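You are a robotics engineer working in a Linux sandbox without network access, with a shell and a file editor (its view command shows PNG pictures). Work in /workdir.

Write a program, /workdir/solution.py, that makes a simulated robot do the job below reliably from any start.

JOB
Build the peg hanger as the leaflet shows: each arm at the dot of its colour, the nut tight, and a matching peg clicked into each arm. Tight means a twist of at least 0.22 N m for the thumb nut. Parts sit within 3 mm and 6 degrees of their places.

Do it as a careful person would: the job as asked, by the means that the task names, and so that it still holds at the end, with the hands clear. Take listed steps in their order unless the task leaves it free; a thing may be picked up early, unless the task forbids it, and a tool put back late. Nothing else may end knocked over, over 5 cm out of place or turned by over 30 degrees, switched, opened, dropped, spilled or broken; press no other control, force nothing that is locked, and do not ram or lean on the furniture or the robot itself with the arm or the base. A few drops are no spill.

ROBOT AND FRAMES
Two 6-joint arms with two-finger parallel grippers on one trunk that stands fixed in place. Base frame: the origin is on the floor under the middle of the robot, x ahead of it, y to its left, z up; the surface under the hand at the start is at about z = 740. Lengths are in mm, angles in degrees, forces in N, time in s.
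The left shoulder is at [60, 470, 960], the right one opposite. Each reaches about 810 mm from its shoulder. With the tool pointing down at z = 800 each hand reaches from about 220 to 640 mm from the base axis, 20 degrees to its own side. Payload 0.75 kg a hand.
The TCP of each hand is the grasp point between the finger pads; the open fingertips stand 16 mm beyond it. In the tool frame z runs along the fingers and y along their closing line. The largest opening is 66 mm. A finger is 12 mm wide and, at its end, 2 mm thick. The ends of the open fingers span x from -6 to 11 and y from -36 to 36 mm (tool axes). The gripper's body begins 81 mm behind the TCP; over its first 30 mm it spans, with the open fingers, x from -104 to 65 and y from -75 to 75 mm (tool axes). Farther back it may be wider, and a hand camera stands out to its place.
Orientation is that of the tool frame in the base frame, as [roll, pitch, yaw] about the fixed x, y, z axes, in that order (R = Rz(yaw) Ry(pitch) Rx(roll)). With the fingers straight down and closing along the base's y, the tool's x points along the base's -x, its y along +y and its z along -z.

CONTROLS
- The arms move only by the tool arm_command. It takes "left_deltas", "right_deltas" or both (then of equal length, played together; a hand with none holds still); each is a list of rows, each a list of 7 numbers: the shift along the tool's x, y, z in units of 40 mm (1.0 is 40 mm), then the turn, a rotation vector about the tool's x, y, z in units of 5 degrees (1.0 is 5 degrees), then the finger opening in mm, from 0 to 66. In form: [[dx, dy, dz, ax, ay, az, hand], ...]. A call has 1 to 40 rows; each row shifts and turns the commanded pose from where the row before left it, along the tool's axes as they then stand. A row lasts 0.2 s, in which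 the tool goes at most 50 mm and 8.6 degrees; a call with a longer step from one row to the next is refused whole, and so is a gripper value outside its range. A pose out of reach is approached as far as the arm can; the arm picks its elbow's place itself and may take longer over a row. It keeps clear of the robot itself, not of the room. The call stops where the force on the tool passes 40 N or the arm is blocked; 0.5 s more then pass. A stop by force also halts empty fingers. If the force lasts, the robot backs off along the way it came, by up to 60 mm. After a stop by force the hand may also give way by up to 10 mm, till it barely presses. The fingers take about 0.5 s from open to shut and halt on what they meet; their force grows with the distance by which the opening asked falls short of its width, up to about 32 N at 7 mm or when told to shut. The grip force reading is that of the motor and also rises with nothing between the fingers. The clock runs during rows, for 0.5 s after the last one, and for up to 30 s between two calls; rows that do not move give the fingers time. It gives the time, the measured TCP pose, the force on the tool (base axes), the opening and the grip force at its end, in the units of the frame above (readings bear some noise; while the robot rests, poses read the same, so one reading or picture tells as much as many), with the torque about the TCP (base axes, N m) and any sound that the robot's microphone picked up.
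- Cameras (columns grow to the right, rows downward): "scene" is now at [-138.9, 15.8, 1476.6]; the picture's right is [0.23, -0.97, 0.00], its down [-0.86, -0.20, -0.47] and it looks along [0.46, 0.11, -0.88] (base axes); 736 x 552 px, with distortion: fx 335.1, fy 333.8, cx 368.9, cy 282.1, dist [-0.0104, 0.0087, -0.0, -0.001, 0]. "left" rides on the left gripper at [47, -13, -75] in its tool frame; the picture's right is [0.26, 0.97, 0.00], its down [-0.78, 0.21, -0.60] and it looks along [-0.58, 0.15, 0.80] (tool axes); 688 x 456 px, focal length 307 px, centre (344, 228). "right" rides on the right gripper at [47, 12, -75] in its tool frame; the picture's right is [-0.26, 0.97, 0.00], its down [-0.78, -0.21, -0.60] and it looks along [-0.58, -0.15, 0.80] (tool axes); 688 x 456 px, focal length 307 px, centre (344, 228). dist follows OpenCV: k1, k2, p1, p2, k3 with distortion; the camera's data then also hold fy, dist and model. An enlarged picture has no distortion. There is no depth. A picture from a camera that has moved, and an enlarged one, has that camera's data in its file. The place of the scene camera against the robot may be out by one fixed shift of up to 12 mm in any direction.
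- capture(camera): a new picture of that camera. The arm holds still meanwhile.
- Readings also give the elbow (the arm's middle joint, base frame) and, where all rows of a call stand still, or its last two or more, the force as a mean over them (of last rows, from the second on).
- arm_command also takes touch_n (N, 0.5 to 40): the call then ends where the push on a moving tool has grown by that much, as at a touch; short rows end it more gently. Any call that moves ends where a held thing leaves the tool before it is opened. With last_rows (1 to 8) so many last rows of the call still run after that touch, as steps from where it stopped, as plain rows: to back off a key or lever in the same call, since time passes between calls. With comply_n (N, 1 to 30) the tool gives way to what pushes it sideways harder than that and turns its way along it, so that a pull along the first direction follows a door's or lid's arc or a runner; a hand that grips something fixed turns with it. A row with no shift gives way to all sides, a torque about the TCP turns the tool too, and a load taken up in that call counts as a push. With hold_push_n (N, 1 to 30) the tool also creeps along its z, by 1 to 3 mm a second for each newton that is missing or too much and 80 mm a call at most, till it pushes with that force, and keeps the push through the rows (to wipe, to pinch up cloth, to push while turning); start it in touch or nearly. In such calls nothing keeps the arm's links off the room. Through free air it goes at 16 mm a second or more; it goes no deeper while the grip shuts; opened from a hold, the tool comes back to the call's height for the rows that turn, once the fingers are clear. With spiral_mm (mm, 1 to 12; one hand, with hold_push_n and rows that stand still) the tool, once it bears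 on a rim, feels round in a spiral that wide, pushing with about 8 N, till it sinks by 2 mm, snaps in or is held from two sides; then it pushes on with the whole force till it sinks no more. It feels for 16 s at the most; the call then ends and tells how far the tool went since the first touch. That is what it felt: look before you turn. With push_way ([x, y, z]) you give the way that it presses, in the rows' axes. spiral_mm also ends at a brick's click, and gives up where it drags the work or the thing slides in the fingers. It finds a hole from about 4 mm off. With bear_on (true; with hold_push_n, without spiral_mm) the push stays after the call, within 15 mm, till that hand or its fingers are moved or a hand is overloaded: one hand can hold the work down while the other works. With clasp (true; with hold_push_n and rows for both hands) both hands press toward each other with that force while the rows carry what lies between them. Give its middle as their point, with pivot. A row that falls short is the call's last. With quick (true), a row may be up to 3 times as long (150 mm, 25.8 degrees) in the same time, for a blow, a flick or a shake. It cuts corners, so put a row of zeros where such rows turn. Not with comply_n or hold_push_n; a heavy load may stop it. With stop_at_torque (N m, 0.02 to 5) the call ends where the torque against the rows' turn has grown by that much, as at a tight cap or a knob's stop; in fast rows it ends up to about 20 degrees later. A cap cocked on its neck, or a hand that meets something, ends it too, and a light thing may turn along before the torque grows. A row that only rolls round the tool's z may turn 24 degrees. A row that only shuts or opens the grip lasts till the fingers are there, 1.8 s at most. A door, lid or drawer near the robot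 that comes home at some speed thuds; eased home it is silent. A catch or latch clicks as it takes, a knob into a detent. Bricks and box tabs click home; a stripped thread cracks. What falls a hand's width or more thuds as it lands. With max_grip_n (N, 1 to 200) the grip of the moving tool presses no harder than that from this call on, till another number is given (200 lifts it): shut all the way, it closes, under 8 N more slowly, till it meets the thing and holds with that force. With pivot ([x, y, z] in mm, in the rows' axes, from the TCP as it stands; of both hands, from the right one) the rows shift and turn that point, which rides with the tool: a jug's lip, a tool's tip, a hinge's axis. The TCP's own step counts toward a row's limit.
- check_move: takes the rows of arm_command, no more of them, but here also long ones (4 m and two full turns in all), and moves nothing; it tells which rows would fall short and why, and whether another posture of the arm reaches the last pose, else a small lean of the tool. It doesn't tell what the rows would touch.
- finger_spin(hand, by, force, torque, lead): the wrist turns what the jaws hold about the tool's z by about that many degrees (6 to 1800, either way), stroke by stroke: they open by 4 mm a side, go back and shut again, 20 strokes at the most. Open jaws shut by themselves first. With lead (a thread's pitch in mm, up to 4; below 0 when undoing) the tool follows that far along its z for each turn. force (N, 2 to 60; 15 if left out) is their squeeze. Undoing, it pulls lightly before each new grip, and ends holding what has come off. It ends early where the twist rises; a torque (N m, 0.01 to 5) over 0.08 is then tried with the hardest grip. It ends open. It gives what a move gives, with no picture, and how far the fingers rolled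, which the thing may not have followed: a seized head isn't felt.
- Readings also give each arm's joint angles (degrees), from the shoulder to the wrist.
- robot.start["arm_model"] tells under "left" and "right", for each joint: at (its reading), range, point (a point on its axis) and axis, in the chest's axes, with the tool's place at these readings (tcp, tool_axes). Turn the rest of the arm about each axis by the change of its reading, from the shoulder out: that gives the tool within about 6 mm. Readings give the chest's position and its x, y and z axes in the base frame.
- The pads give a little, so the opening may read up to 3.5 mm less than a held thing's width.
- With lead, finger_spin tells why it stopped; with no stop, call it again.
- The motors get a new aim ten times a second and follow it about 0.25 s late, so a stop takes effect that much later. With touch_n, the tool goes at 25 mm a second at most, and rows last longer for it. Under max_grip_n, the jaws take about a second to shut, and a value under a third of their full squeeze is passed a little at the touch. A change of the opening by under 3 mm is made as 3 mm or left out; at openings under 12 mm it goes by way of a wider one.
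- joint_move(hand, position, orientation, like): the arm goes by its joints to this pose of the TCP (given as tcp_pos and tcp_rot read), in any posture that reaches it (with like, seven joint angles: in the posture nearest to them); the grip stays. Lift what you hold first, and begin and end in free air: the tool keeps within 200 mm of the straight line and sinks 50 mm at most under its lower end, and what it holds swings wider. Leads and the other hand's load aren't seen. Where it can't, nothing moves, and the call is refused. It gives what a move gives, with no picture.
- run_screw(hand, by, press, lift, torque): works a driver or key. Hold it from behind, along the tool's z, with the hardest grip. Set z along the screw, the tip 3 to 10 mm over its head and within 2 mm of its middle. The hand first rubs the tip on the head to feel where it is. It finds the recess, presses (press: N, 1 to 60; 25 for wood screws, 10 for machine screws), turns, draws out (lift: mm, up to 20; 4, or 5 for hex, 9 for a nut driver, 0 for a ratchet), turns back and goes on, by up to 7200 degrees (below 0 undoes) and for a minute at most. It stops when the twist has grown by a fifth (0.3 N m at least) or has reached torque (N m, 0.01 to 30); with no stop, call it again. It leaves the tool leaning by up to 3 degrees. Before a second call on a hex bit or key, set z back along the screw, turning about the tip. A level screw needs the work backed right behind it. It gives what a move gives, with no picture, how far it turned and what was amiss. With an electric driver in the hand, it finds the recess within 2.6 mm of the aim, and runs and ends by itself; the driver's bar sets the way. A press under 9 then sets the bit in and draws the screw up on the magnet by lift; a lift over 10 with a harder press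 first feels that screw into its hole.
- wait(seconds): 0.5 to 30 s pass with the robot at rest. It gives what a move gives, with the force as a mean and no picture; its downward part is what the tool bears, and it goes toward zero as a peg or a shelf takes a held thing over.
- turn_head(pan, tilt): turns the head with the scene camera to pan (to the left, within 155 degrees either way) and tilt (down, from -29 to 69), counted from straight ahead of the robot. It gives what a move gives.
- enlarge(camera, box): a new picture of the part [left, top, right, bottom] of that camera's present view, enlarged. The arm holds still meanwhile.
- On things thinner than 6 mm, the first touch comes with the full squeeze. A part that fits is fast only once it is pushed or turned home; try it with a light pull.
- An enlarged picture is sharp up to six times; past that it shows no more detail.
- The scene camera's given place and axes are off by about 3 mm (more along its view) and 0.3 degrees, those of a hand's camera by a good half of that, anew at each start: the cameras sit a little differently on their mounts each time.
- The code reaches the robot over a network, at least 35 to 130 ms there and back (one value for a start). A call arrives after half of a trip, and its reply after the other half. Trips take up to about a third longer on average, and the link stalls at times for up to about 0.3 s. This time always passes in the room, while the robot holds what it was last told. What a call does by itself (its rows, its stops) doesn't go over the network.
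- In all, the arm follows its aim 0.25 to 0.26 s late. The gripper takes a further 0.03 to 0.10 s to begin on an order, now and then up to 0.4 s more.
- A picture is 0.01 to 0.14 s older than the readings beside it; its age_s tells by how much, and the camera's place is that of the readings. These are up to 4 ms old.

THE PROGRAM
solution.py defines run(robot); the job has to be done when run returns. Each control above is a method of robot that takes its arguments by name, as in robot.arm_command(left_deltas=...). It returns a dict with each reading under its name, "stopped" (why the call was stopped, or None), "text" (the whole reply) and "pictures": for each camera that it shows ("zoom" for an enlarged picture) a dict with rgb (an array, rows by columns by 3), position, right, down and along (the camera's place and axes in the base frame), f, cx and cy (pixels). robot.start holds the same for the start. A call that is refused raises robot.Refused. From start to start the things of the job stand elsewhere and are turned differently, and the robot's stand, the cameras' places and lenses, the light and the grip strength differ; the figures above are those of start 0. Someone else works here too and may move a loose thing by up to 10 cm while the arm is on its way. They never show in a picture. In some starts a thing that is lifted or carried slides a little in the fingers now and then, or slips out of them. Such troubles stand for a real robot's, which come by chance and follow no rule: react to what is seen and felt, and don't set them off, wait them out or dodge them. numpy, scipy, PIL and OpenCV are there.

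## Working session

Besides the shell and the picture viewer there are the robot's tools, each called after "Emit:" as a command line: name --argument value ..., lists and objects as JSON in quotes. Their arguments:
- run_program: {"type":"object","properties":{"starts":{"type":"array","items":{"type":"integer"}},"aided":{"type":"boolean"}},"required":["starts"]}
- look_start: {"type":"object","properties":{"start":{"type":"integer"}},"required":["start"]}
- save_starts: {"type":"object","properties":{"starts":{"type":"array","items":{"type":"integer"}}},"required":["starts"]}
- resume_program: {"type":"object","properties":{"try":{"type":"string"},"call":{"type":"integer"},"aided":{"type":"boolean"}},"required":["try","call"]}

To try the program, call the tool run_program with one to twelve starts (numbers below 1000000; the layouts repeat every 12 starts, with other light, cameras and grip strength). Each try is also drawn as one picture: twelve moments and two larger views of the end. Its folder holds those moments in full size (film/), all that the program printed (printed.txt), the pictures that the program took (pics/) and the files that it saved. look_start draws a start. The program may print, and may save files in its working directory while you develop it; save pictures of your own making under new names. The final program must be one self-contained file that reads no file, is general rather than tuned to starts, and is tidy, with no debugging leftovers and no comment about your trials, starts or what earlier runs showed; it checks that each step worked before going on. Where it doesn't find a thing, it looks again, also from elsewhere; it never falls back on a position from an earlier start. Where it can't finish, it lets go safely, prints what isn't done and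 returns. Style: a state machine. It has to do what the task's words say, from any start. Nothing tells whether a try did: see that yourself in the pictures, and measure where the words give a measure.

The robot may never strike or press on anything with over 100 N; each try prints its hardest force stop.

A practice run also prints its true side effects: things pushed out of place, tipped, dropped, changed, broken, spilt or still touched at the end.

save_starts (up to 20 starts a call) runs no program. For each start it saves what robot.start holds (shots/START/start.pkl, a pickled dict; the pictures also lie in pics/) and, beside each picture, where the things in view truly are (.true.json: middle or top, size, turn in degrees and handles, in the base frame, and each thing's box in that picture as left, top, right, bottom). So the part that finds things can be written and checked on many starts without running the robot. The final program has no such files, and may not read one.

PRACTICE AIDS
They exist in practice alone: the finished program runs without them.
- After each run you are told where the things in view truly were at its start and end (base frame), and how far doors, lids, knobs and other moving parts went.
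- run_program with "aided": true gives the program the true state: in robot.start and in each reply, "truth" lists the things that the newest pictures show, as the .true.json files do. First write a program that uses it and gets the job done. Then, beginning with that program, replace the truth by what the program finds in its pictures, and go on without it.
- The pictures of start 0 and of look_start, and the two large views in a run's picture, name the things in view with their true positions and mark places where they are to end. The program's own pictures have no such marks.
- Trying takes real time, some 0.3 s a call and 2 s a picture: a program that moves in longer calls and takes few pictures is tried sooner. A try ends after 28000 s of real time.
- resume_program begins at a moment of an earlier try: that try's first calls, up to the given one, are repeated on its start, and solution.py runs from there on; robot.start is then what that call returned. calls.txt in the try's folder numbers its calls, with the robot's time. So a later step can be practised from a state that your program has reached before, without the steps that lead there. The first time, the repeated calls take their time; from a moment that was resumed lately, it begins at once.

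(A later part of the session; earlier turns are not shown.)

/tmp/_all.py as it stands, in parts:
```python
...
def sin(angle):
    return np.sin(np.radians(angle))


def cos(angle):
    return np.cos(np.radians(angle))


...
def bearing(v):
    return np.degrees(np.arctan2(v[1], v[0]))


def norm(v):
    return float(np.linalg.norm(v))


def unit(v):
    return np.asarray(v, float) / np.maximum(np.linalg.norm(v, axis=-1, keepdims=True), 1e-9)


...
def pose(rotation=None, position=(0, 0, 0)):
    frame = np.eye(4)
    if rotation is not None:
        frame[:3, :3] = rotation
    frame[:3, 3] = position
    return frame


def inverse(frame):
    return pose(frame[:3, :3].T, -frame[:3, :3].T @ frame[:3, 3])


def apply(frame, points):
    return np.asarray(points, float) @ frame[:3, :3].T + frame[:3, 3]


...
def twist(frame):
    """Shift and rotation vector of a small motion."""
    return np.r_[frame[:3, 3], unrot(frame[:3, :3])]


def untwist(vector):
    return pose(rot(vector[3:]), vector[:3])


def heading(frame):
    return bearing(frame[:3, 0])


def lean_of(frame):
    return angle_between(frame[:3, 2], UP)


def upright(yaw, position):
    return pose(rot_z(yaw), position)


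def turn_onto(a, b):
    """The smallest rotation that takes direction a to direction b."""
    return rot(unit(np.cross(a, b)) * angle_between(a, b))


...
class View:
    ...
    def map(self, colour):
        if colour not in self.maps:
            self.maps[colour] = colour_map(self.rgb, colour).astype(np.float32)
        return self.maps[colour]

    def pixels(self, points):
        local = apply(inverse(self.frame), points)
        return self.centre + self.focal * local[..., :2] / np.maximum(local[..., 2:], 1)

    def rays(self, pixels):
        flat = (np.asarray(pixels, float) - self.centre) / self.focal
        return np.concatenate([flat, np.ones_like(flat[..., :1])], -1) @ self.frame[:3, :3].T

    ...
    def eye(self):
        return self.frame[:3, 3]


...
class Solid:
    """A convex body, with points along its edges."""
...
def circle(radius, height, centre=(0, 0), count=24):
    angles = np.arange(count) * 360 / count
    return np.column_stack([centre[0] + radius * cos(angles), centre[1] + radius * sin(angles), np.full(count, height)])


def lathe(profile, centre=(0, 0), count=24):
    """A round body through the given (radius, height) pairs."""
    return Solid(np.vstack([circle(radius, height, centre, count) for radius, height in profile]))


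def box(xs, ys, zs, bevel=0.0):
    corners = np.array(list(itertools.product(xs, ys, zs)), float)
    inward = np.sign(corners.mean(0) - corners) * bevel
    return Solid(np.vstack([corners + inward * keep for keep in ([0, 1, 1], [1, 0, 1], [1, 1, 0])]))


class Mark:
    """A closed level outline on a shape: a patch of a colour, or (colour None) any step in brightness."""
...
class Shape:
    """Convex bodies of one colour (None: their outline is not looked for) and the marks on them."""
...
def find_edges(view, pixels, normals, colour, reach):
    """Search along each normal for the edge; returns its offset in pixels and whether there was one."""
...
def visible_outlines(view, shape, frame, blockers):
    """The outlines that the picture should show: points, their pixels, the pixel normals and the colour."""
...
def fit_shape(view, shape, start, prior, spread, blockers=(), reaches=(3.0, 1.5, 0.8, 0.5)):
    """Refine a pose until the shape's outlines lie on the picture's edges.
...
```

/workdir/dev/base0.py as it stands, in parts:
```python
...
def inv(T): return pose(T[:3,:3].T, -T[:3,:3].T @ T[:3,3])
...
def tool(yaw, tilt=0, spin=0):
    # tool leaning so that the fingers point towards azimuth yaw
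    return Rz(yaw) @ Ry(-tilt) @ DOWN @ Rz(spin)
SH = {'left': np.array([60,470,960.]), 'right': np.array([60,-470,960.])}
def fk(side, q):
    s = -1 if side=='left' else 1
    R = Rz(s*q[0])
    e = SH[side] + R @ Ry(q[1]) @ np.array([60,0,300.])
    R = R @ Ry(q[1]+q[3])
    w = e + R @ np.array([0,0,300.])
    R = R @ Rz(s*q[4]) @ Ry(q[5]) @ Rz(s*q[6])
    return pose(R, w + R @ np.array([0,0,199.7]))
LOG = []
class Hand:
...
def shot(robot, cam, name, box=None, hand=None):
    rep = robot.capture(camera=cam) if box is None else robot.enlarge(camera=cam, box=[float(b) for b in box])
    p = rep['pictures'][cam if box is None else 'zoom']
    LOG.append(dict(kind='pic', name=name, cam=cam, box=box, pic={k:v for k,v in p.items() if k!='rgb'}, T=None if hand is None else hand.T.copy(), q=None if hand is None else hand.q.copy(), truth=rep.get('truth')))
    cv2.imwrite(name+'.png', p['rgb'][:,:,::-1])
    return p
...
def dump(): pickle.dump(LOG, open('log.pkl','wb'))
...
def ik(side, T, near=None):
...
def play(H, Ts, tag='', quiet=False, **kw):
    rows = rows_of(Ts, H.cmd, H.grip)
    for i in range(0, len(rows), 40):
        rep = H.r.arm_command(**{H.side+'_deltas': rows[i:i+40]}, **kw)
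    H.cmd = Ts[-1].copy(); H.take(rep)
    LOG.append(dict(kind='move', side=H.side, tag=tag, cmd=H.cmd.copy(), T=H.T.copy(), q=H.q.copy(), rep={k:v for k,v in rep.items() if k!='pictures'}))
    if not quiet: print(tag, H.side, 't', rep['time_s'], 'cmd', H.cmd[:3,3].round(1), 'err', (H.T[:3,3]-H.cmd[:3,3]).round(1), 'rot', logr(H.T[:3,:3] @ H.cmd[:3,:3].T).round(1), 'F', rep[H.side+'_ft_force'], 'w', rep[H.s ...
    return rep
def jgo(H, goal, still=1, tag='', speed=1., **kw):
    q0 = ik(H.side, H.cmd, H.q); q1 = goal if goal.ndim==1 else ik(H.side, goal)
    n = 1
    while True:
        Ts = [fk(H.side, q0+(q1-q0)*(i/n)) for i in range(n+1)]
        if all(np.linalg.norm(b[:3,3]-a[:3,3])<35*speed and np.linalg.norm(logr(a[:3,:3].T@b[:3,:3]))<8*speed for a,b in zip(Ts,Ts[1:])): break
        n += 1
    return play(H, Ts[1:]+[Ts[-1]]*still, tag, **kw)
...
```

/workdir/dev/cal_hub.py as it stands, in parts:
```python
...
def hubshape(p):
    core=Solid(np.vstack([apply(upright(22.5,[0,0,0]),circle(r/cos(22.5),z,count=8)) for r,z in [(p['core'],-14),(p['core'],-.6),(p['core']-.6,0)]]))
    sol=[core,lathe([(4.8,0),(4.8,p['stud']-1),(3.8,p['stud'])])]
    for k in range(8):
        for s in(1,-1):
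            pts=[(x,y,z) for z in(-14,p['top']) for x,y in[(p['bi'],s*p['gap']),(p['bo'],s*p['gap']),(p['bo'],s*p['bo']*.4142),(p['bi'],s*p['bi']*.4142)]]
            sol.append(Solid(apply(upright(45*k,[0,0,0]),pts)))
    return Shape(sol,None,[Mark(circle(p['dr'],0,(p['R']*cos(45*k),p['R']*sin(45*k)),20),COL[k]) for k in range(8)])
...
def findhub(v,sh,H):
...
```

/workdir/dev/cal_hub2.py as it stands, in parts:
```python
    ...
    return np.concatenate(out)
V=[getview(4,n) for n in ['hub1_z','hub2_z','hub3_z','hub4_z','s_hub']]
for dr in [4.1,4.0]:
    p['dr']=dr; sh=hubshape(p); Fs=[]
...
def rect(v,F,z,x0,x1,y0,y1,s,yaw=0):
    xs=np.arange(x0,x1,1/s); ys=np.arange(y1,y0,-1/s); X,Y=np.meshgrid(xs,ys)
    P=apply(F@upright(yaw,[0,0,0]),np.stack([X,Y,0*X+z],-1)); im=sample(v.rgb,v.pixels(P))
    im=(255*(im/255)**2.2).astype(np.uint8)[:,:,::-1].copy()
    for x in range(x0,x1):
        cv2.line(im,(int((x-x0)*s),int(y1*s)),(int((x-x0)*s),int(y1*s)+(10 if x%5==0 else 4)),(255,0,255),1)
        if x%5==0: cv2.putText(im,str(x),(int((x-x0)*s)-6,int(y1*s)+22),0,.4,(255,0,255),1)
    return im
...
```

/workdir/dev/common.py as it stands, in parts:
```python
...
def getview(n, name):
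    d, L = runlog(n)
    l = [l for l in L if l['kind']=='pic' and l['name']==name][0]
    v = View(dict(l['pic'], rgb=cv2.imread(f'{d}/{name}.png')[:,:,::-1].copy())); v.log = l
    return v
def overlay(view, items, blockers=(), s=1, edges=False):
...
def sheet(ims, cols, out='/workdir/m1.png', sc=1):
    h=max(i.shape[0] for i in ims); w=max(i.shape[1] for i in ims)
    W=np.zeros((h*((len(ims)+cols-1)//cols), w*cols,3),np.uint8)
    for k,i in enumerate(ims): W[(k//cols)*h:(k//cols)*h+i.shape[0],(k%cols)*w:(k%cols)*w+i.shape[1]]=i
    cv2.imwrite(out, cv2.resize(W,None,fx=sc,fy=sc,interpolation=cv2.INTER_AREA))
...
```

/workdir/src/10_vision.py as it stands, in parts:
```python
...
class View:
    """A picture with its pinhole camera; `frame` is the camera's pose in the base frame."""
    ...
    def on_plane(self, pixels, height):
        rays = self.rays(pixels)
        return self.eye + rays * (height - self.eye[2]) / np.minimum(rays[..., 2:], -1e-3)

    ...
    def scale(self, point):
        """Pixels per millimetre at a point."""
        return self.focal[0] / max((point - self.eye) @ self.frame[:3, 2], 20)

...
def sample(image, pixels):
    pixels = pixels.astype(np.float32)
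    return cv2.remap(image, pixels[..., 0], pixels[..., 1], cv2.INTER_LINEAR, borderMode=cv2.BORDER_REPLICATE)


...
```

View /workdir/m1.png

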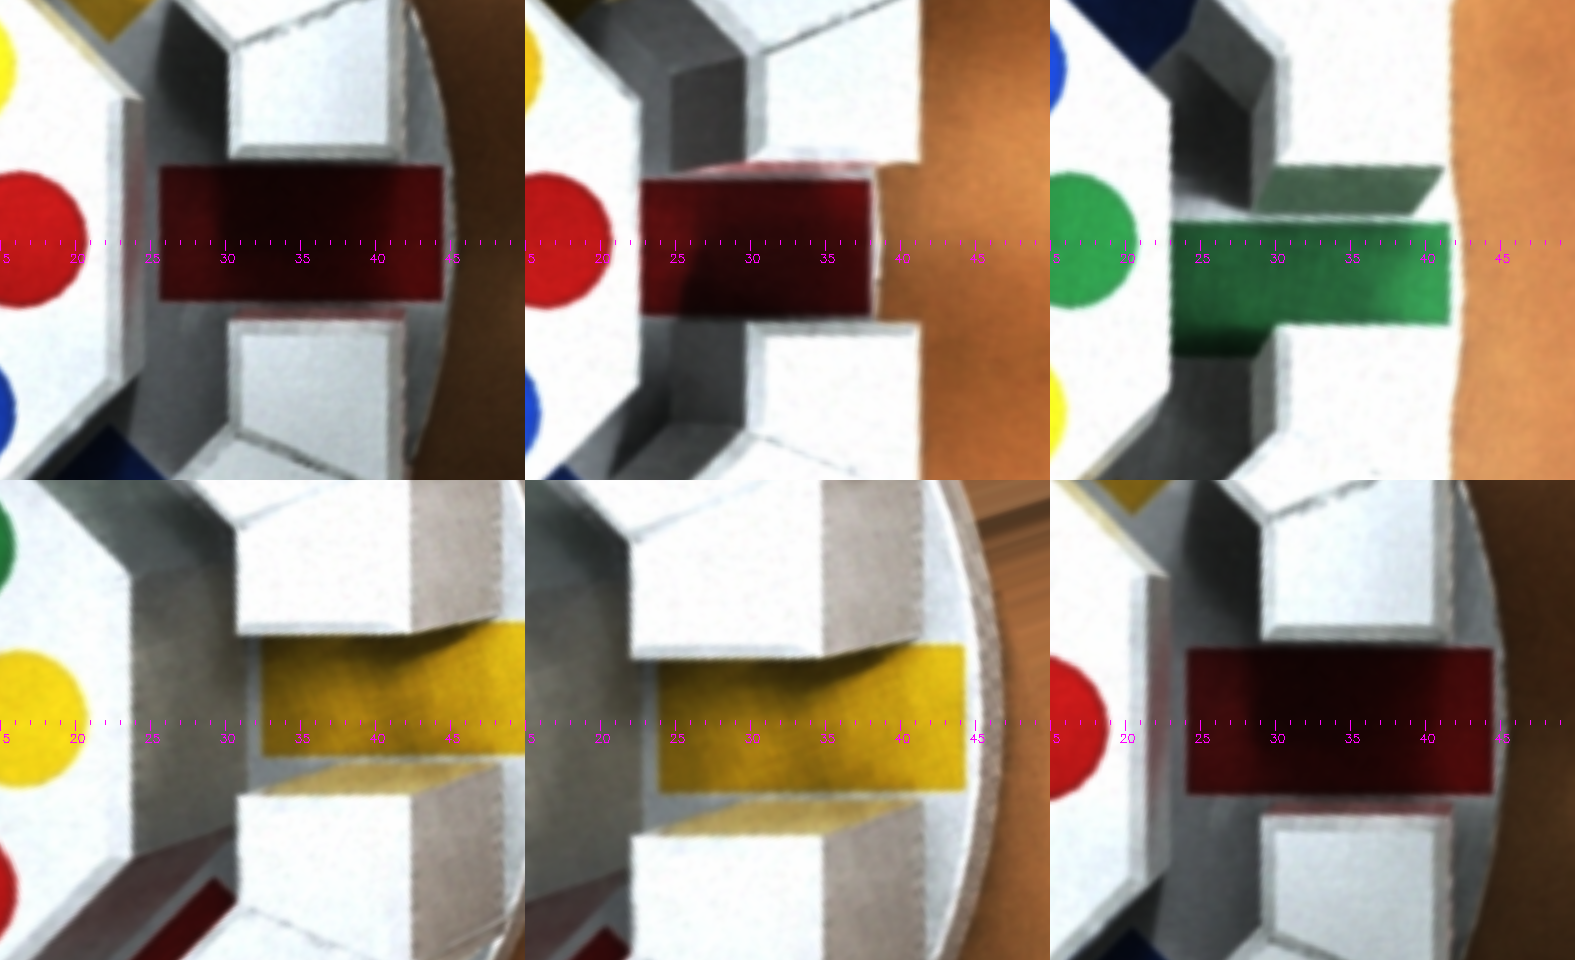

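```bash
cd /workdir/dev; cat >> common.py <<'EOF'
from scipy.optimize import least_squares
from scipy.spatial import cKDTree
def calibrate(make, p, keys, obs, rounds=3, reach=5, prior=None):
    """obs: list of [view, frame, blockers]; frames are refined in place"""
    for it in range(rounds):
        sh=make(p); data=[]
        for v,F,bl in obs:
            pts=[]
            for _,px,n,c in visible_outlines(v,sh,F,bl):
                o,ok=find_edges(v,px,n,c,reach); pts.append(np.c_[(px+n*o[:,None]),n*4][ok])
            data.append(np.vstack(pts))
        cache={}
        def one(sh,i,d):
            v,F,bl=obs[i]; F=F@untwist(d)
            M=np.vstack([np.c_[px,n*4] for _,px,n,c in visible_outlines(v,sh,F,[])])
            j=cKDTree(M).query(data[i])[1]
            return ((data[i][:,:2]-M[j,:2])*M[j,2:]/4).sum(1)
        x=np.array([p[k] for k in keys]); D=np.zeros((len(obs),6))
        for gn in range(2):
            sh=make(dict(p,**dict(zip(keys,x)))); r0=[one(sh,i,D[i]) for i in range(len(obs))]; r=np.concatenate(r0)
            J=np.zeros((len(r),len(keys)+6*len(obs)))
            for a,k in enumerate(keys):
                x2=x.copy(); x2[a]+=.05; s2=make(dict(p,**dict(zip(keys,x2))))
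                J[:,a]=(np.concatenate([one(s2,i,D[i]) for i in range(len(obs))])-r)/.05
            o=0
            for i in range(len(obs)):
                for a in range(6):
                    d=D[i].copy(); d[a]+=.03; J[o:o+len(r0[i]),len(keys)+6*i+a]=(one(sh,i,d)-r0[i])/.03
                o+=len(r0[i])
            w=1/(1+(r/1.0)**2); w[np.abs(J).max(1)>40]=0
            A=J.T@(J*w[:,None])+np.eye(J.shape[1])*2; s=-np.linalg.solve(A,J.T@(w*r))
            x+=s[:len(keys)]; D+=s[len(keys):].reshape(-1,6)
        p.update(zip(keys,x))
        for i in range(len(obs)): obs[i][1]=obs[i][1]@untwist(D[i])
        print('rms',np.sqrt(np.median(r**2)).round(2),{k:round(float(p[k]),2) for k in keys})
    print('sd',np.sqrt(np.diag(np.linalg.inv(A)))[:len(keys)]*.5)
def silhouette(v,sh,F,s=1):
    im=np.zeros((int(v.height*s),int(v.width*s)),np.uint8)
    for so in sh.solids:
        cv2.fillConvexPoly(im,cv2.convexHull((v.pixels(apply(F,so.corners))*s).round().astype(np.int32)),1)
    return im
def coarse(v,sh,F,R=80):
    m=silhouette(v,sh,F).astype(np.float32); t=cv2.copyMakeBorder(v.map(sh.colour)*2-1,R,R,R,R,cv2.BORDER_CONSTANT,value=0)
    c=cv2.matchTemplate(t,m,cv2.TM_CCORR); s=np.array(cv2.minMaxLoc(c)[3])-R
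    c=v.pixels(apply(F,sh.corners.mean(0))); return pose(None,v.eye)@pose(turn_onto(v.rays(c),v.rays(c+s)))@pose(None,-v.eye)@F
EOF
cat > cal_arm.py <<'EOF'
from common import *
def arm(p,c='blue'):
    # origin: middle of the socket's top; x from the T-head to the socket
    x0=-101+p['R']; b=p['bev']
    return Shape([box((x0,x0+p['tt']),(-p['tw'],p['tw']),(-p['H'],p['h']-p['H']),b),box((x0+1,-p['R']+2),(-p['w'],p['w']),(-p['H'],p['h']-p['H']),b),
      lathe([(p['R']-b,-p['H']),(p['R'],b-p['H']),(p['R'],-p['rb']),(p['R']-p['rb'],0)],count=32)],c,[Mark(circle(p['hole'],-p['hd'],count=16),None)] if p['hole'] else [])
p=dict(R=9.5,tt=6,tw=8.5,H=18,h=14,w=5,bev=.4,rb=.6,hole=0,hd=1.5)
if __name__=='__main__':
    F0=upright(-4,[460+41*cos(-4),314+41*sin(-4),758]); obs=[]; sh=arm(p)
    for n in ['arm1_z','arm2_z','arm3_z','arm4_z']:
        v=getview(5,n); G=coarse(v,sh,F0); f=fit_shape(v,sh,G,G,[10,10,10,3,3,3],reaches=(4,2,1,.5)); print(f.share,twist(inverse(F0)@f.frame)); obs.append([v,f.frame,[]])
    calibrate(arm,p,['R','tt','tw','H','h','w'],obs)
    for v,F,_ in obs: print(twist(inverse(F0)@F))
    sheet([overlay(v,[(arm(dict(p,hole=3.5)),F)]) for v,F,_ in obs],2)
    from cal_hub import hubshape,findhub,H,p as hp
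    hp['dr']=4.6; obs=[[v,findhub(v,hubshape(hp),H).frame,[]] for v in [getview(4,n) for n in ['hub1_z','hub2_z','hub3_z','hub4_z','s_hub']]]
    calibrate(hubshape,hp,['dr'],obs,2)
    for v,F,_ in obs: print(twist(inverse(H)@F))
EOF
python3 cal_arm.py
```

```text
0.9382022471910112 [-0.32  2.01  3.2  -0.69 -1.08 -0.23]
0.9261363636363636 [-1.19 -5.5   1.23 -0.28 -0.82 -0.7 ]
0.9657142857142857 [ 0.06  0.29  3.86 -0.42 -1.31 -0.4 ]
0.9502762430939227 [ 2.11 -1.91  3.05  2.06 -0.51 -0.35]
rms 0.18 {'R': 9.47, 'tt': 6.38, 'tw': 8.68, 'H': 18.34, 'h': 13.27, 'w': 5.0}
rms 0.16 {'R': 9.46, 'tt': 6.48, 'tw': 8.66, 'H': 18.2, 'h': 13.07, 'w': 5.0}
rms 0.16 {'R': 9.45, 'tt': 6.52, 'tw': 8.65, 'H': 18.16, 'h': 13.02, 'w': 4.99}
sd [0.01 0.04 0.02 0.08 0.07 0.02]
[-0.23  1.61  3.38  0.96 -0.59 -0.24]
[-2.28 -5.45  1.94  0.43 -0.16 -0.68]
[ 0.05  0.12  4.2   0.35 -0.96 -0.38]
[ 2.17 -1.63  3.24  0.7  -0.05 -0.37]
rms 0.11 {'dr': 4.64}
rms 0.11 {'dr': 4.65}
sd [0.01]
[-2.65 -0.05  4.26  0.55 -0.62 -0.26]
[-5.32 -2.55  3.51  0.41 -0.43 -0.67]
[-2.22  1.68  3.48  0.63 -0.67 -0.27]
[-0.21  1.36  4.38  0.62 -0.94 -0.21]
[-2.16  3.53  5.26 -0.32  0.18  0.24]
```

View /workdir/m1.png

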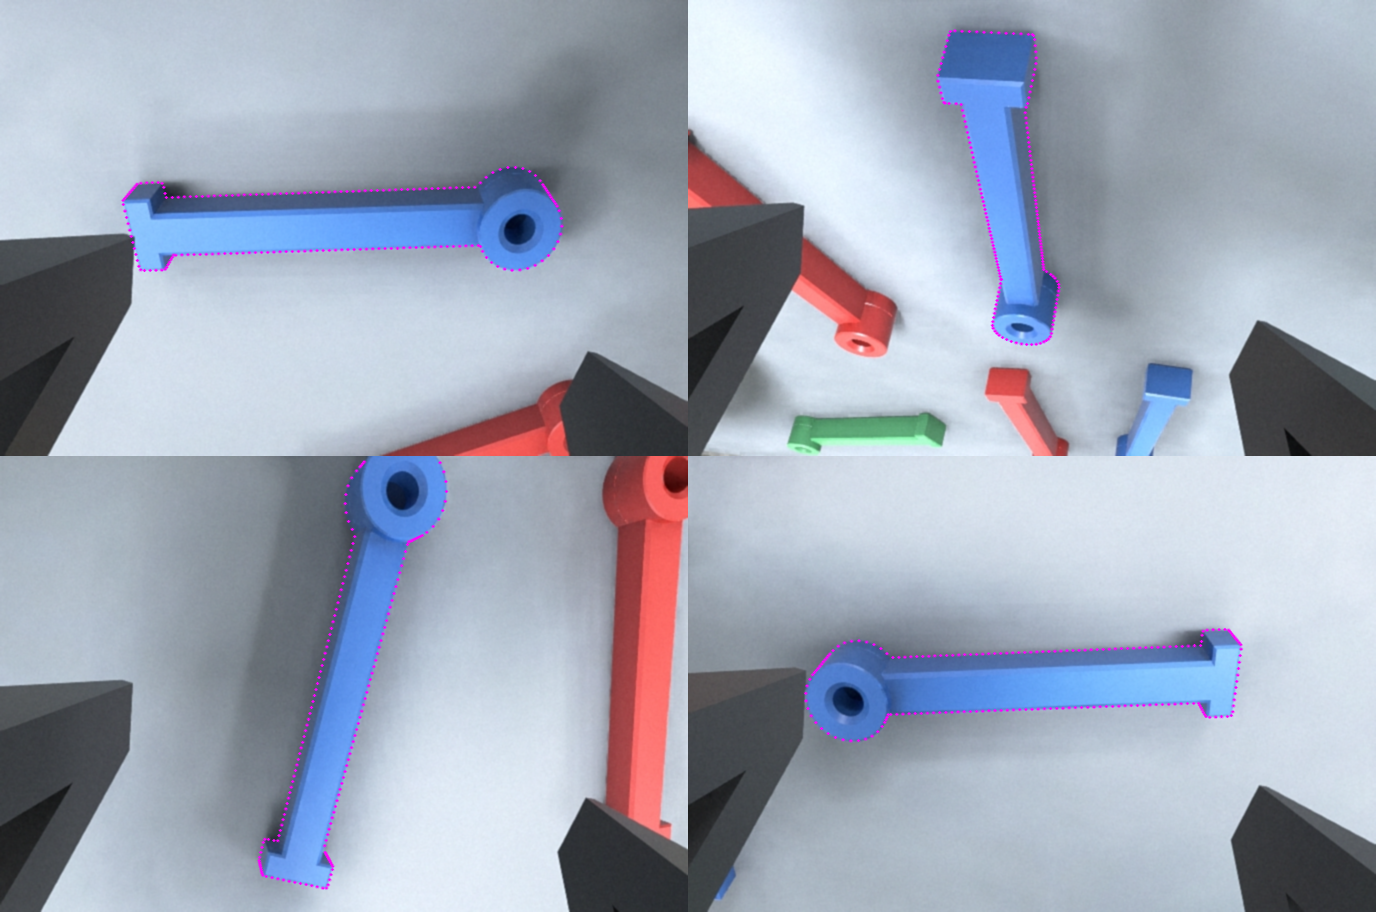

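```bash
cd /workdir/dev; cat > cal_peg.py <<'EOF'
from common import *
def peg(p,c='red'):
    # origin: under the collar; x across the jaws, y through the flat faces
    prof=[(p['a0'],p['ch']-.5),(p['a1'],p['z1']),(p['a2'],60)]
    b=.4
    body=Solid([(sx*(a-bx),sy*(p['t']-by),z-(bz if z==60 else 0)) for a,z in prof for sx in(1,-1) for sy in(1,-1) for bx,by,bz in[(b,0,b),(0,b,b),(b,b,0)]])
    return Shape([body,lathe([(p['R'],0),(p['R'],p['ch']-.8),(p['R']-.8,p['ch'])])],c)
p=dict(a0=6.3,a1=6.3,z1=48,a2=2.8,t=5.3,R=7.3,ch=4)
def nut(p):
    sol=[lathe([(p['r0'],-p['h']),(p['r0'],0)],count=32)]+[lathe([(p['rl'],-p['h']),(p['rl'],0)],((p['R']-p['rl'])*cos(a),(p['R']-p['rl'])*sin(a)),16) for a in range(0,360,45)]
    return Shape(sol,'teal',[Mark(circle(p['hole'],0,count=16),None)])
if __name__=='__main__':
    obs=[]; sh=peg(p); ims=[]
    F0=upright(-82,[579,-193,760])
    for n,R in [('peg1_z',40),('peg2_z',40),('peg3_z',30)]:
        v=getview(4,n); G=coarse(v,sh,F0,R); f=fit_shape(v,sh,G,G,[10,10,10,3,3,3],reaches=(4,2,1,.5)); print(f.share,twist(inverse(F0)@f.frame)); obs.append([v,f.frame,[]])
    calibrate(peg,p,list(p),obs)
    for v,F,_ in obs: print(twist(inverse(F0)@F))
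    ims+=[overlay(v,[(peg(p),F)]) for v,F,_ in obs]
    q=dict(r0=15.5,h=16,rl=5,R=17.3,hole=5.3); sh=nut(q); obs=[]
    F0=upright(0,[497,-374,756])
    for n in['nut1_z','nut2_z']:
        v=getview(4,n); best=None
        for a in range(0,45,9):
            G=coarse(v,sh,F0@upright(a,[0,0,0]),120); f=fit_shape(v,sh,G,G,[10,10,3,2,2,5],reaches=(4,2,1,.5))
            if best is None or f.share>best.share: best=f
        print(best.share,twist(inverse(F0)@best.frame)); obs.append([v,best.frame,[]])
    calibrate(nut,q,['r0','h','rl','hole'],obs)
    for v,F,_ in obs: print(twist(inverse(F0)@F),v.eye)
    ims+=[overlay(v,[(nut(q),F)]) for v,F,_ in obs]
    from cal_hub import hubshape,findhub,H,p as hp
    from cal_hub2 import rect
    hp['dr']=4.65; v=getview(4,'hub4_z'); F=findhub(v,hubshape(hp),H).frame
    ims.append(rect(v,F,0,5,50,-15,15,15,90))
    sheet(ims,2)
EOF
sed -i 's/^V=\[getview/if __name__=="__main__": V=[getview/; s/^for dr in \[4.1,4.0\]:/for dr in ([4.65] if __name__=="__main__" else []):/' cal_hub2.py; python3 cal_peg.py
```

```text
0.6320754716981132 [  6.98 -18.02  -0.84   6.94   0.28  -2.78]
0.7115384615384616 [  4.09 -13.05  12.96   0.39  -4.92   2.06]
0.8425925925925926 [ 7.36 -4.36 15.41 -2.52 -1.88  0.46]
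rms 0.39 {'a0': 7.02, 'a1': 6.26, 'z1': 47.63, 'a2': 2.83, 't': 5.23, 'R': 7.5, 'ch': 4.21}
rms 0.31 {'a0': 7.09, 'a1': 6.25, 'z1': 47.59, 'a2': 2.86, 't': 5.27, 'R': 7.62, 'ch': 3.82}
rms 0.31 {'a0': 7.08, 'a1': 6.26, 'z1': 47.52, 'a2': 2.87, 't': 5.3, 'R': 7.67, 'ch': 3.56}
sd [0.03 0.03 0.16 0.05 0.03 0.04 0.2 ]
[  6.72 -16.73  -1.3    7.19   0.32  -2.63]
[  3.54 -12.5   13.15   1.06  -4.25   2.18]
[ 8.06 -3.36 15.66 -1.47 -2.7   0.18]
0.7659574468085106 [-20.11   6.34  -0.24  -1.87   3.01   7.51]
0.9735099337748344 [-11.86   6.19   6.47   2.25   5.68   7.41]
rms 0.39 {'r0': 15.48, 'h': 15.41, 'rl': 5.25, 'hole': 5.31}
rms 0.35 {'r0': 15.57, 'h': 14.54, 'rl': 5.56, 'hole': 5.32}
rms 0.41 {'r0': 15.58, 'h': 13.67, 'rl': 5.75, 'hole': 5.33}
sd [0.02 0.14 0.05 0.02]
[-20.05   6.36  -0.32  -2.07   3.12   7.37] [ 371.7 -381.6  862.6]
[-11.82   6.16   5.89   2.03   6.09   7.13] [ 486.7 -360.7  905.9]
```

View /workdir/m1.png

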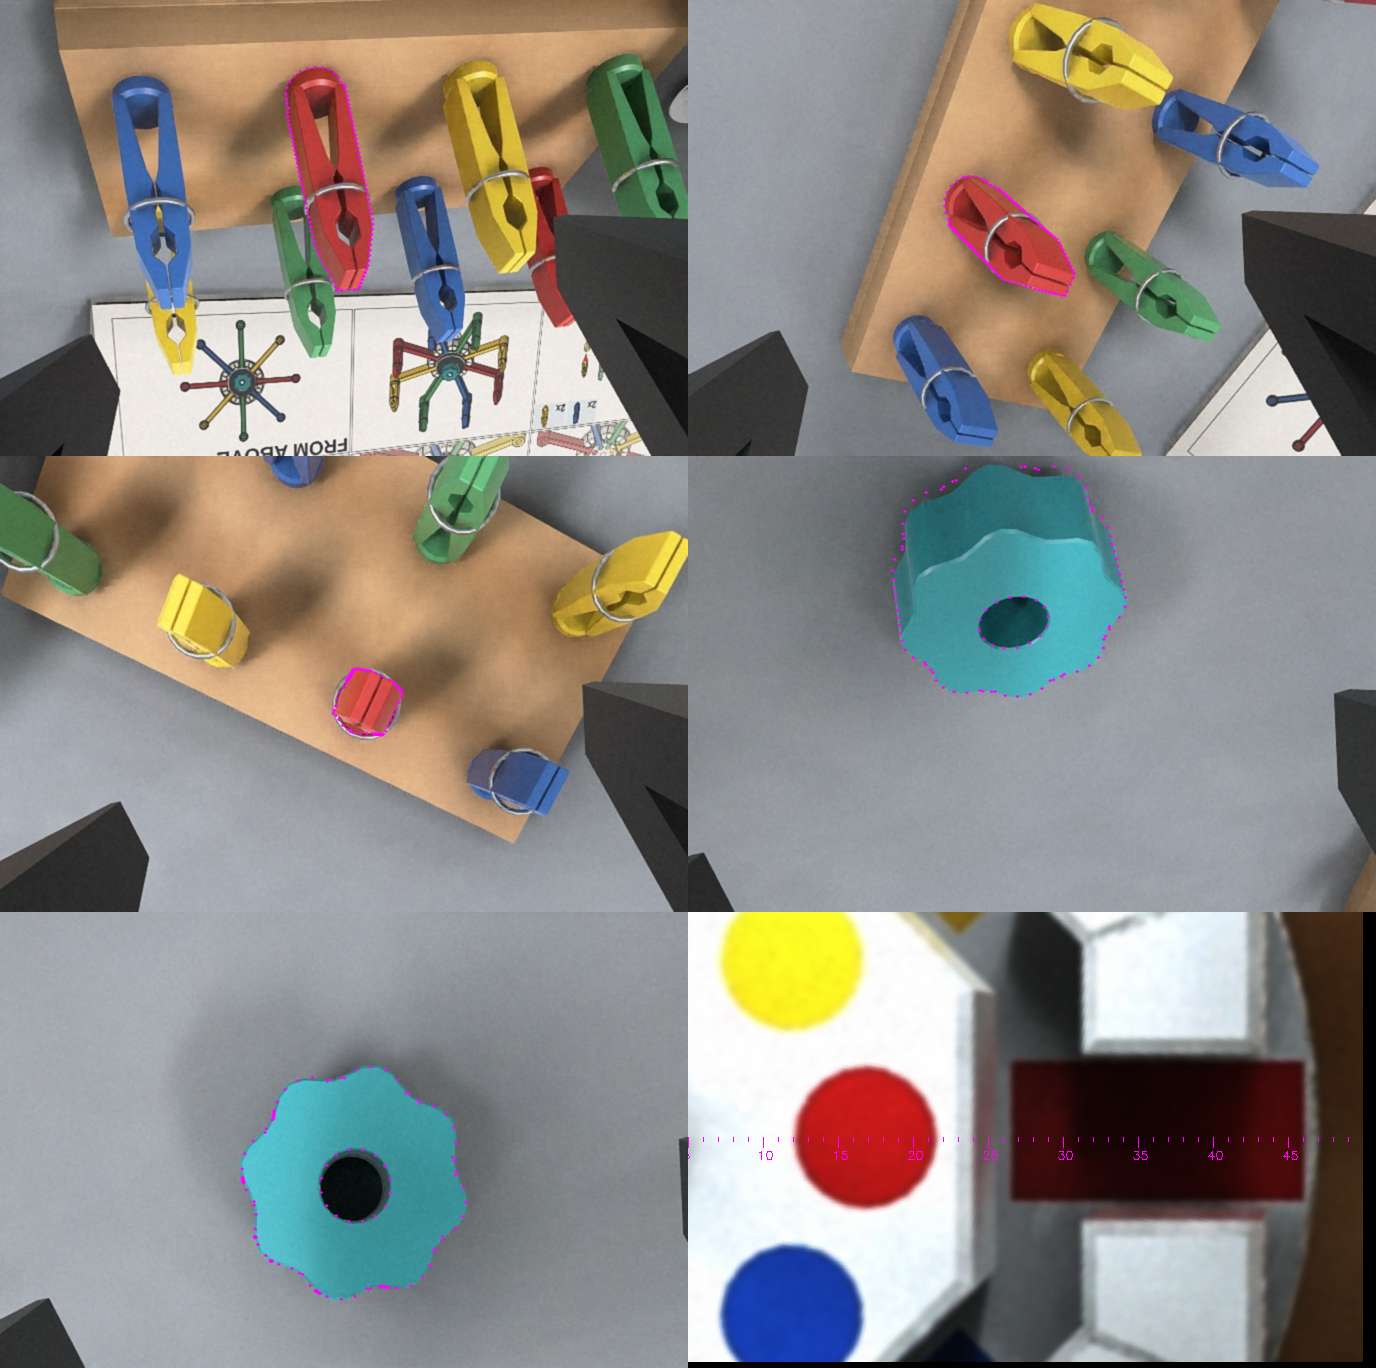

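```bash
cd /workdir/src && cat >> 10_vision.py <<'EOF'

def paint(view, shape, frame, size, zoom):
    """Masks, by colour, of what the shape should show in the picture scaled by `zoom`."""
    masks = {}

    def fill(colour, points, value):
        local = apply(inverse(view.frame) @ frame, points)
        if local[:, 2].min() > 3:
            hull = cv2.convexHull((view.pixels(apply(frame, points)) * zoom * 16).round().astype(np.int32))
            cv2.fillConvexPoly(masks.setdefault(colour, np.zeros(size, np.float32)), hull, value, shift=4)

    for mark in shape.marks:
        if mark.colour:
            fill(mark.colour, mark.points, 1)
    if not masks:
        for solid in shape.solids:
            fill(shape.colour, solid.corners, 1)
    return masks


def slide_search(view, items, angle, blockers=()):
    """The turn about the camera, of at most `angle`, that best lays the (shape, pose) pairs on their colours."""
    middle = np.mean([apply(frame, shape.corners.mean(0)) for shape, frame in items], 0)
    zoom = min(1.0, 1.6 / view.scale(middle))
    size = (round(view.height * zoom), round(view.width * zoom))
    radius = int(min(view.focal[0] * np.tan(np.radians(angle)) * zoom, max(size) / 2)) + 1
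    seen = np.ones(size, np.float32)
    for shape, frame in blockers:
        for solid in shape.solids:
            for mask in paint(view, Shape([solid]), frame, size, zoom).values():
                seen *= 1 - mask
    steps = np.arange(-radius, radius + 1)
    score, area = np.zeros((len(steps), len(steps)), np.float32), 1.0
    for shape, frame in items:
        for colour, mask in paint(view, shape, frame, size, zoom).items():
            template = 1.5 * mask - 0.5 * cv2.dilate(mask, np.ones((7, 7)))
            evidence = (cv2.resize(view.map(colour), size[::-1], interpolation=cv2.INTER_AREA) - 0.35) * seen
            score += cv2.matchTemplate(np.pad(evidence, radius), template, cv2.TM_CCORR)
            area += (mask * seen).sum()
    score = score / area - 0.1 * (steps[:, None] ** 2 + steps[None] ** 2) / radius ** 2
    shift = (np.array(cv2.minMaxLoc(score)[3]) - radius) / zoom
    pixel = view.pixels(middle)
    turn = turn_onto(view.rays(pixel), view.rays(pixel + shift))
    return pose(turn, view.eye - turn @ view.eye)

EOF
cat > 20_parts.py <<'EOF'

# ---------------------------------------------------------------- the parts, each in its own frame

TABLE = 740.0
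COLOURS = ("green", "red", "blue", "yellow")

# The hub's origin is the middle of its top face; slot k points 45 k degrees from its x.
HUB_TOP = 831.0
DOT_CIRCLE, DOT_RADIUS = 16.8, 4.65
STUD_TOP = 28.0
SLOT_FLOOR = -14.0


def hub_shape(colours):
    core = Solid(apply(upright(22.5, (0, 0, 0)), np.vstack([circle(25.9, z, count=8) for z in (SLOT_FLOOR, -0.3)])))
    stud = lathe([(5.0, 0), (5.0, STUD_TOP)], count=12)
    dots = [Mark(circle(DOT_RADIUS, 0, DOT_CIRCLE * np.array([cos(45 * k), sin(45 * k)]), 16), colour)
            for k, colour in enumerate(colours)]
    return Shape([core, stud], None, dots)

EOF
cat > ../dev/e4.py <<'EOF'
def azim(side, X): return bearing(np.asarray(X)-SH[side])
def View_(robot,cam,name,box=None,hand=None):
    return View(shot(robot,cam,name,box,hand))
def around(v, X, r):
    u=v.pixels(X); h=max(r*v.scale(X), v.height/12.); w=h*v.width/v.height
    w=min(w,v.width/2); h=min(h,v.height/2)
    c=np.clip(u,[w,h],[v.width-w,v.height-h]); return [c[0]-w,c[1]-h,c[0]+w,c[1]+h]
def plan_view(view,z,xs,ys,step):
    X,Y=np.meshgrid(np.arange(*xs,step),np.arange(*ys,step),indexing='ij'); P=np.stack([X,Y,0*X+z],-1)
    return sample(view.rgb,view.pixels(P)),P
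def find_stand(view):
    im,P=plan_view(view,820,(200,900),(-500,500),4.)
    hsv=cv2.cvtColor(im,cv2.COLOR_RGB2HSV); wood=((hsv[...,0]>18)&(hsv[...,0]<55)&(hsv[...,1]>.22)).astype(np.float32)
    r=np.hypot(*np.mgrid[-38:39,-38:39])*4
    k=((r>60)&(r<122))*1.-((r>135)&(r<150))*1.-(r<38)*2.
    s=cv2.filter2D(wood,-1,k.astype(np.float32)); return P[np.unravel_index(s.argmax(),s.shape)]
def find_dots(view):
    dots=[]
    for c in COLOURS:
        n,lab,st,ce=cv2.connectedComponentsWithStats((view.map(c)>.5).astype(np.uint8))
        for i in range(1,n):
            X=view.on_plane(ce[i],HUB_TOP); a=st[i,4]/view.scale(X)**2/abs(unit(X-view.eye)[2])
            if 35<a<100: dots.append((c,X))
    P=np.array([d[1] for d in dots]); best=None
    for a,b in itertools.permutations(P,2):
        F=upright(bearing(a-b),(a+b)/2); d=np.linalg.norm(apply(F,circle(DOT_CIRCLE,0,count=8))[:,None]-P,axis=2)
        e=np.minimum(d.min(1),4).sum()
        if best is None or e<best[0]: best=(e,F,d)
    F=best[1]; F=upright((heading(F)+22.5)%45-22.5,F[:3,3]); d=np.linalg.norm(apply(F,circle(DOT_CIRCLE,0,count=8))[:,None]-P,axis=2)
    cols=[dots[r.argmin()][0] if r.min()<4 else None for r in d]
    return F,[c or cols[k-4] for k,c in enumerate(cols)]
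CAMOFF = {'left': np.array([47,-13,-75.]), 'right': np.array([47,12,-75.])}
def run(robot):
    L, R = Hand(robot,'left'), Hand(robot,'right')
    try:
        park={'left':pose(tool(45,0,0),[320,730,1050]),'right':pose(tool(-45,0,0),[320,-730,1050])}
        for H in (L,R): jgo(H,park[H.side],speed=1.05)
        robot.turn_head(pan=0,tilt=48)
        s=View_(robot,'scene','s_full'); X=find_stand(s)
        v=View_(robot,'scene','s_hub',around(s,X,50)); HUB,cols=find_dots(v); sh=hub_shape(cols)
        f=fit_shape(v,sh,HUB,HUB,[15,15,15,.5,.5,5]); HUB=f.frame; print('hub',HUB[:3,3].round(1),heading(HUB).round(1),lean_of(HUB),cols,f.share)
        LOG.append(dict(kind='hub',F=HUB,cols=cols))
        View_(robot,'scene','s_leaf',around(s,X+[230,0,60],150))
        rng=np.random.default_rng(1)
        for H in (L,R):
            X=HUB[:3,3]; az=azim(H.side,X); E=[np.eye(4)]
            def see(name,full=False):
                if full:
                    v=View_(robot,H.side,name+'_f',hand=H); G=slide_search(v,[(sh,HUB)],10)@HUB
                    E[0]=fit_shape(v,sh,G,G,[15,15,15,4,4,4]).frame; E[1:]=[v,inverse(H.T)@v.frame]
                v=E[1]; v.frame=H.T@E[2]
                z=View_(robot,H.side,name,around(v,E[0][:3,3],34),hand=H); G=slide_search(z,[(sh,E[0])],3)@E[0]
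                f=fit_shape(z,sh,G,G,[15,15,15,4,4,4]); E[0]=f.frame
                LOG.append(dict(kind='see',name=name,side=H.side,F=f.frame,share=f.share,T=H.T.copy(),q=H.q.copy(),cmd=H.cmd.copy(),cam=z.frame,cov=f.covariance))
                print('   see',name,round(f.share,2),twist(inverse(HUB)@f.frame).round(2))
            jgo(H,pose(tool(az,35,0),X+[0,0,140]-80*np.array([cos(az),sin(az),0])))
            for i,(da,tilt,spin,dist) in enumerate([(0,40,0,170),(25,45,0,170),(-25,45,0,170),(0,25,0,260),(0,55,0,190),(0,40,50,170),(0,40,100,190),(0,40,150,230),(0,40,-50,170),(0,40,-100,190),(20,45,-150,260),(0,40,0,150)]):
                for dt in range(0,25,3):
                    Rm=tool(az+da,tilt+dt,spin); d=unit([-0.33, 0.08 if H.side=='left' else -0.08, 0.94])
                    T=pose(Rm,X-Rm@(CAMOFF[H.side]+d*dist)); q=ik(H.side,T)
                    if q is not None and q[1]<66 and q[3]>22: break
                else: print('skip',i); continue
                if T[2,3]<885: T[2,3]=885; q=ik(H.side,T)
                if q is None: continue
                jgo(H,T,still=2,tag='p%d'%i); see('%s_p%d'%(H.side,i),True)
            q0=ik(H.side,H.cmd)
            for j,amp in [(0,1.),(1,1.2),(3,1.2),(4,3),(5,2),(6,3)]:
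                for k,u in enumerate([-1,-.5,0,.25,.5,.75,1,.75,.5,.25,0,-.25,-.5,0]):
                    q=q0.copy(); q[j]+=u*amp
                    play(H,[fk(H.side,q)]*2,'j%d'%j,quiet=True)
                    if k in(0,2,6,10) and j in (0,4,6): see('%s_j%d_%d'%(H.side,j,k))
            jgo(H,pose(tool(az,35,0),X+[0,0,140]-80*np.array([cos(az),sin(az),0])))
            jgo(H,park[H.side])
    finally:
        dump()
EOF
cat > ../dev/mk.sh <<'EOF'
#!/bin/sh
cd /workdir; (cat dev/base0.py; cat src/[012]*.py; cat dev/$1) > solution.py; python3 -m py_compile solution.py
EOF
chmod +x ../dev/mk.sh; ../dev/mk.sh e4.py
```

```text
(no output)
```

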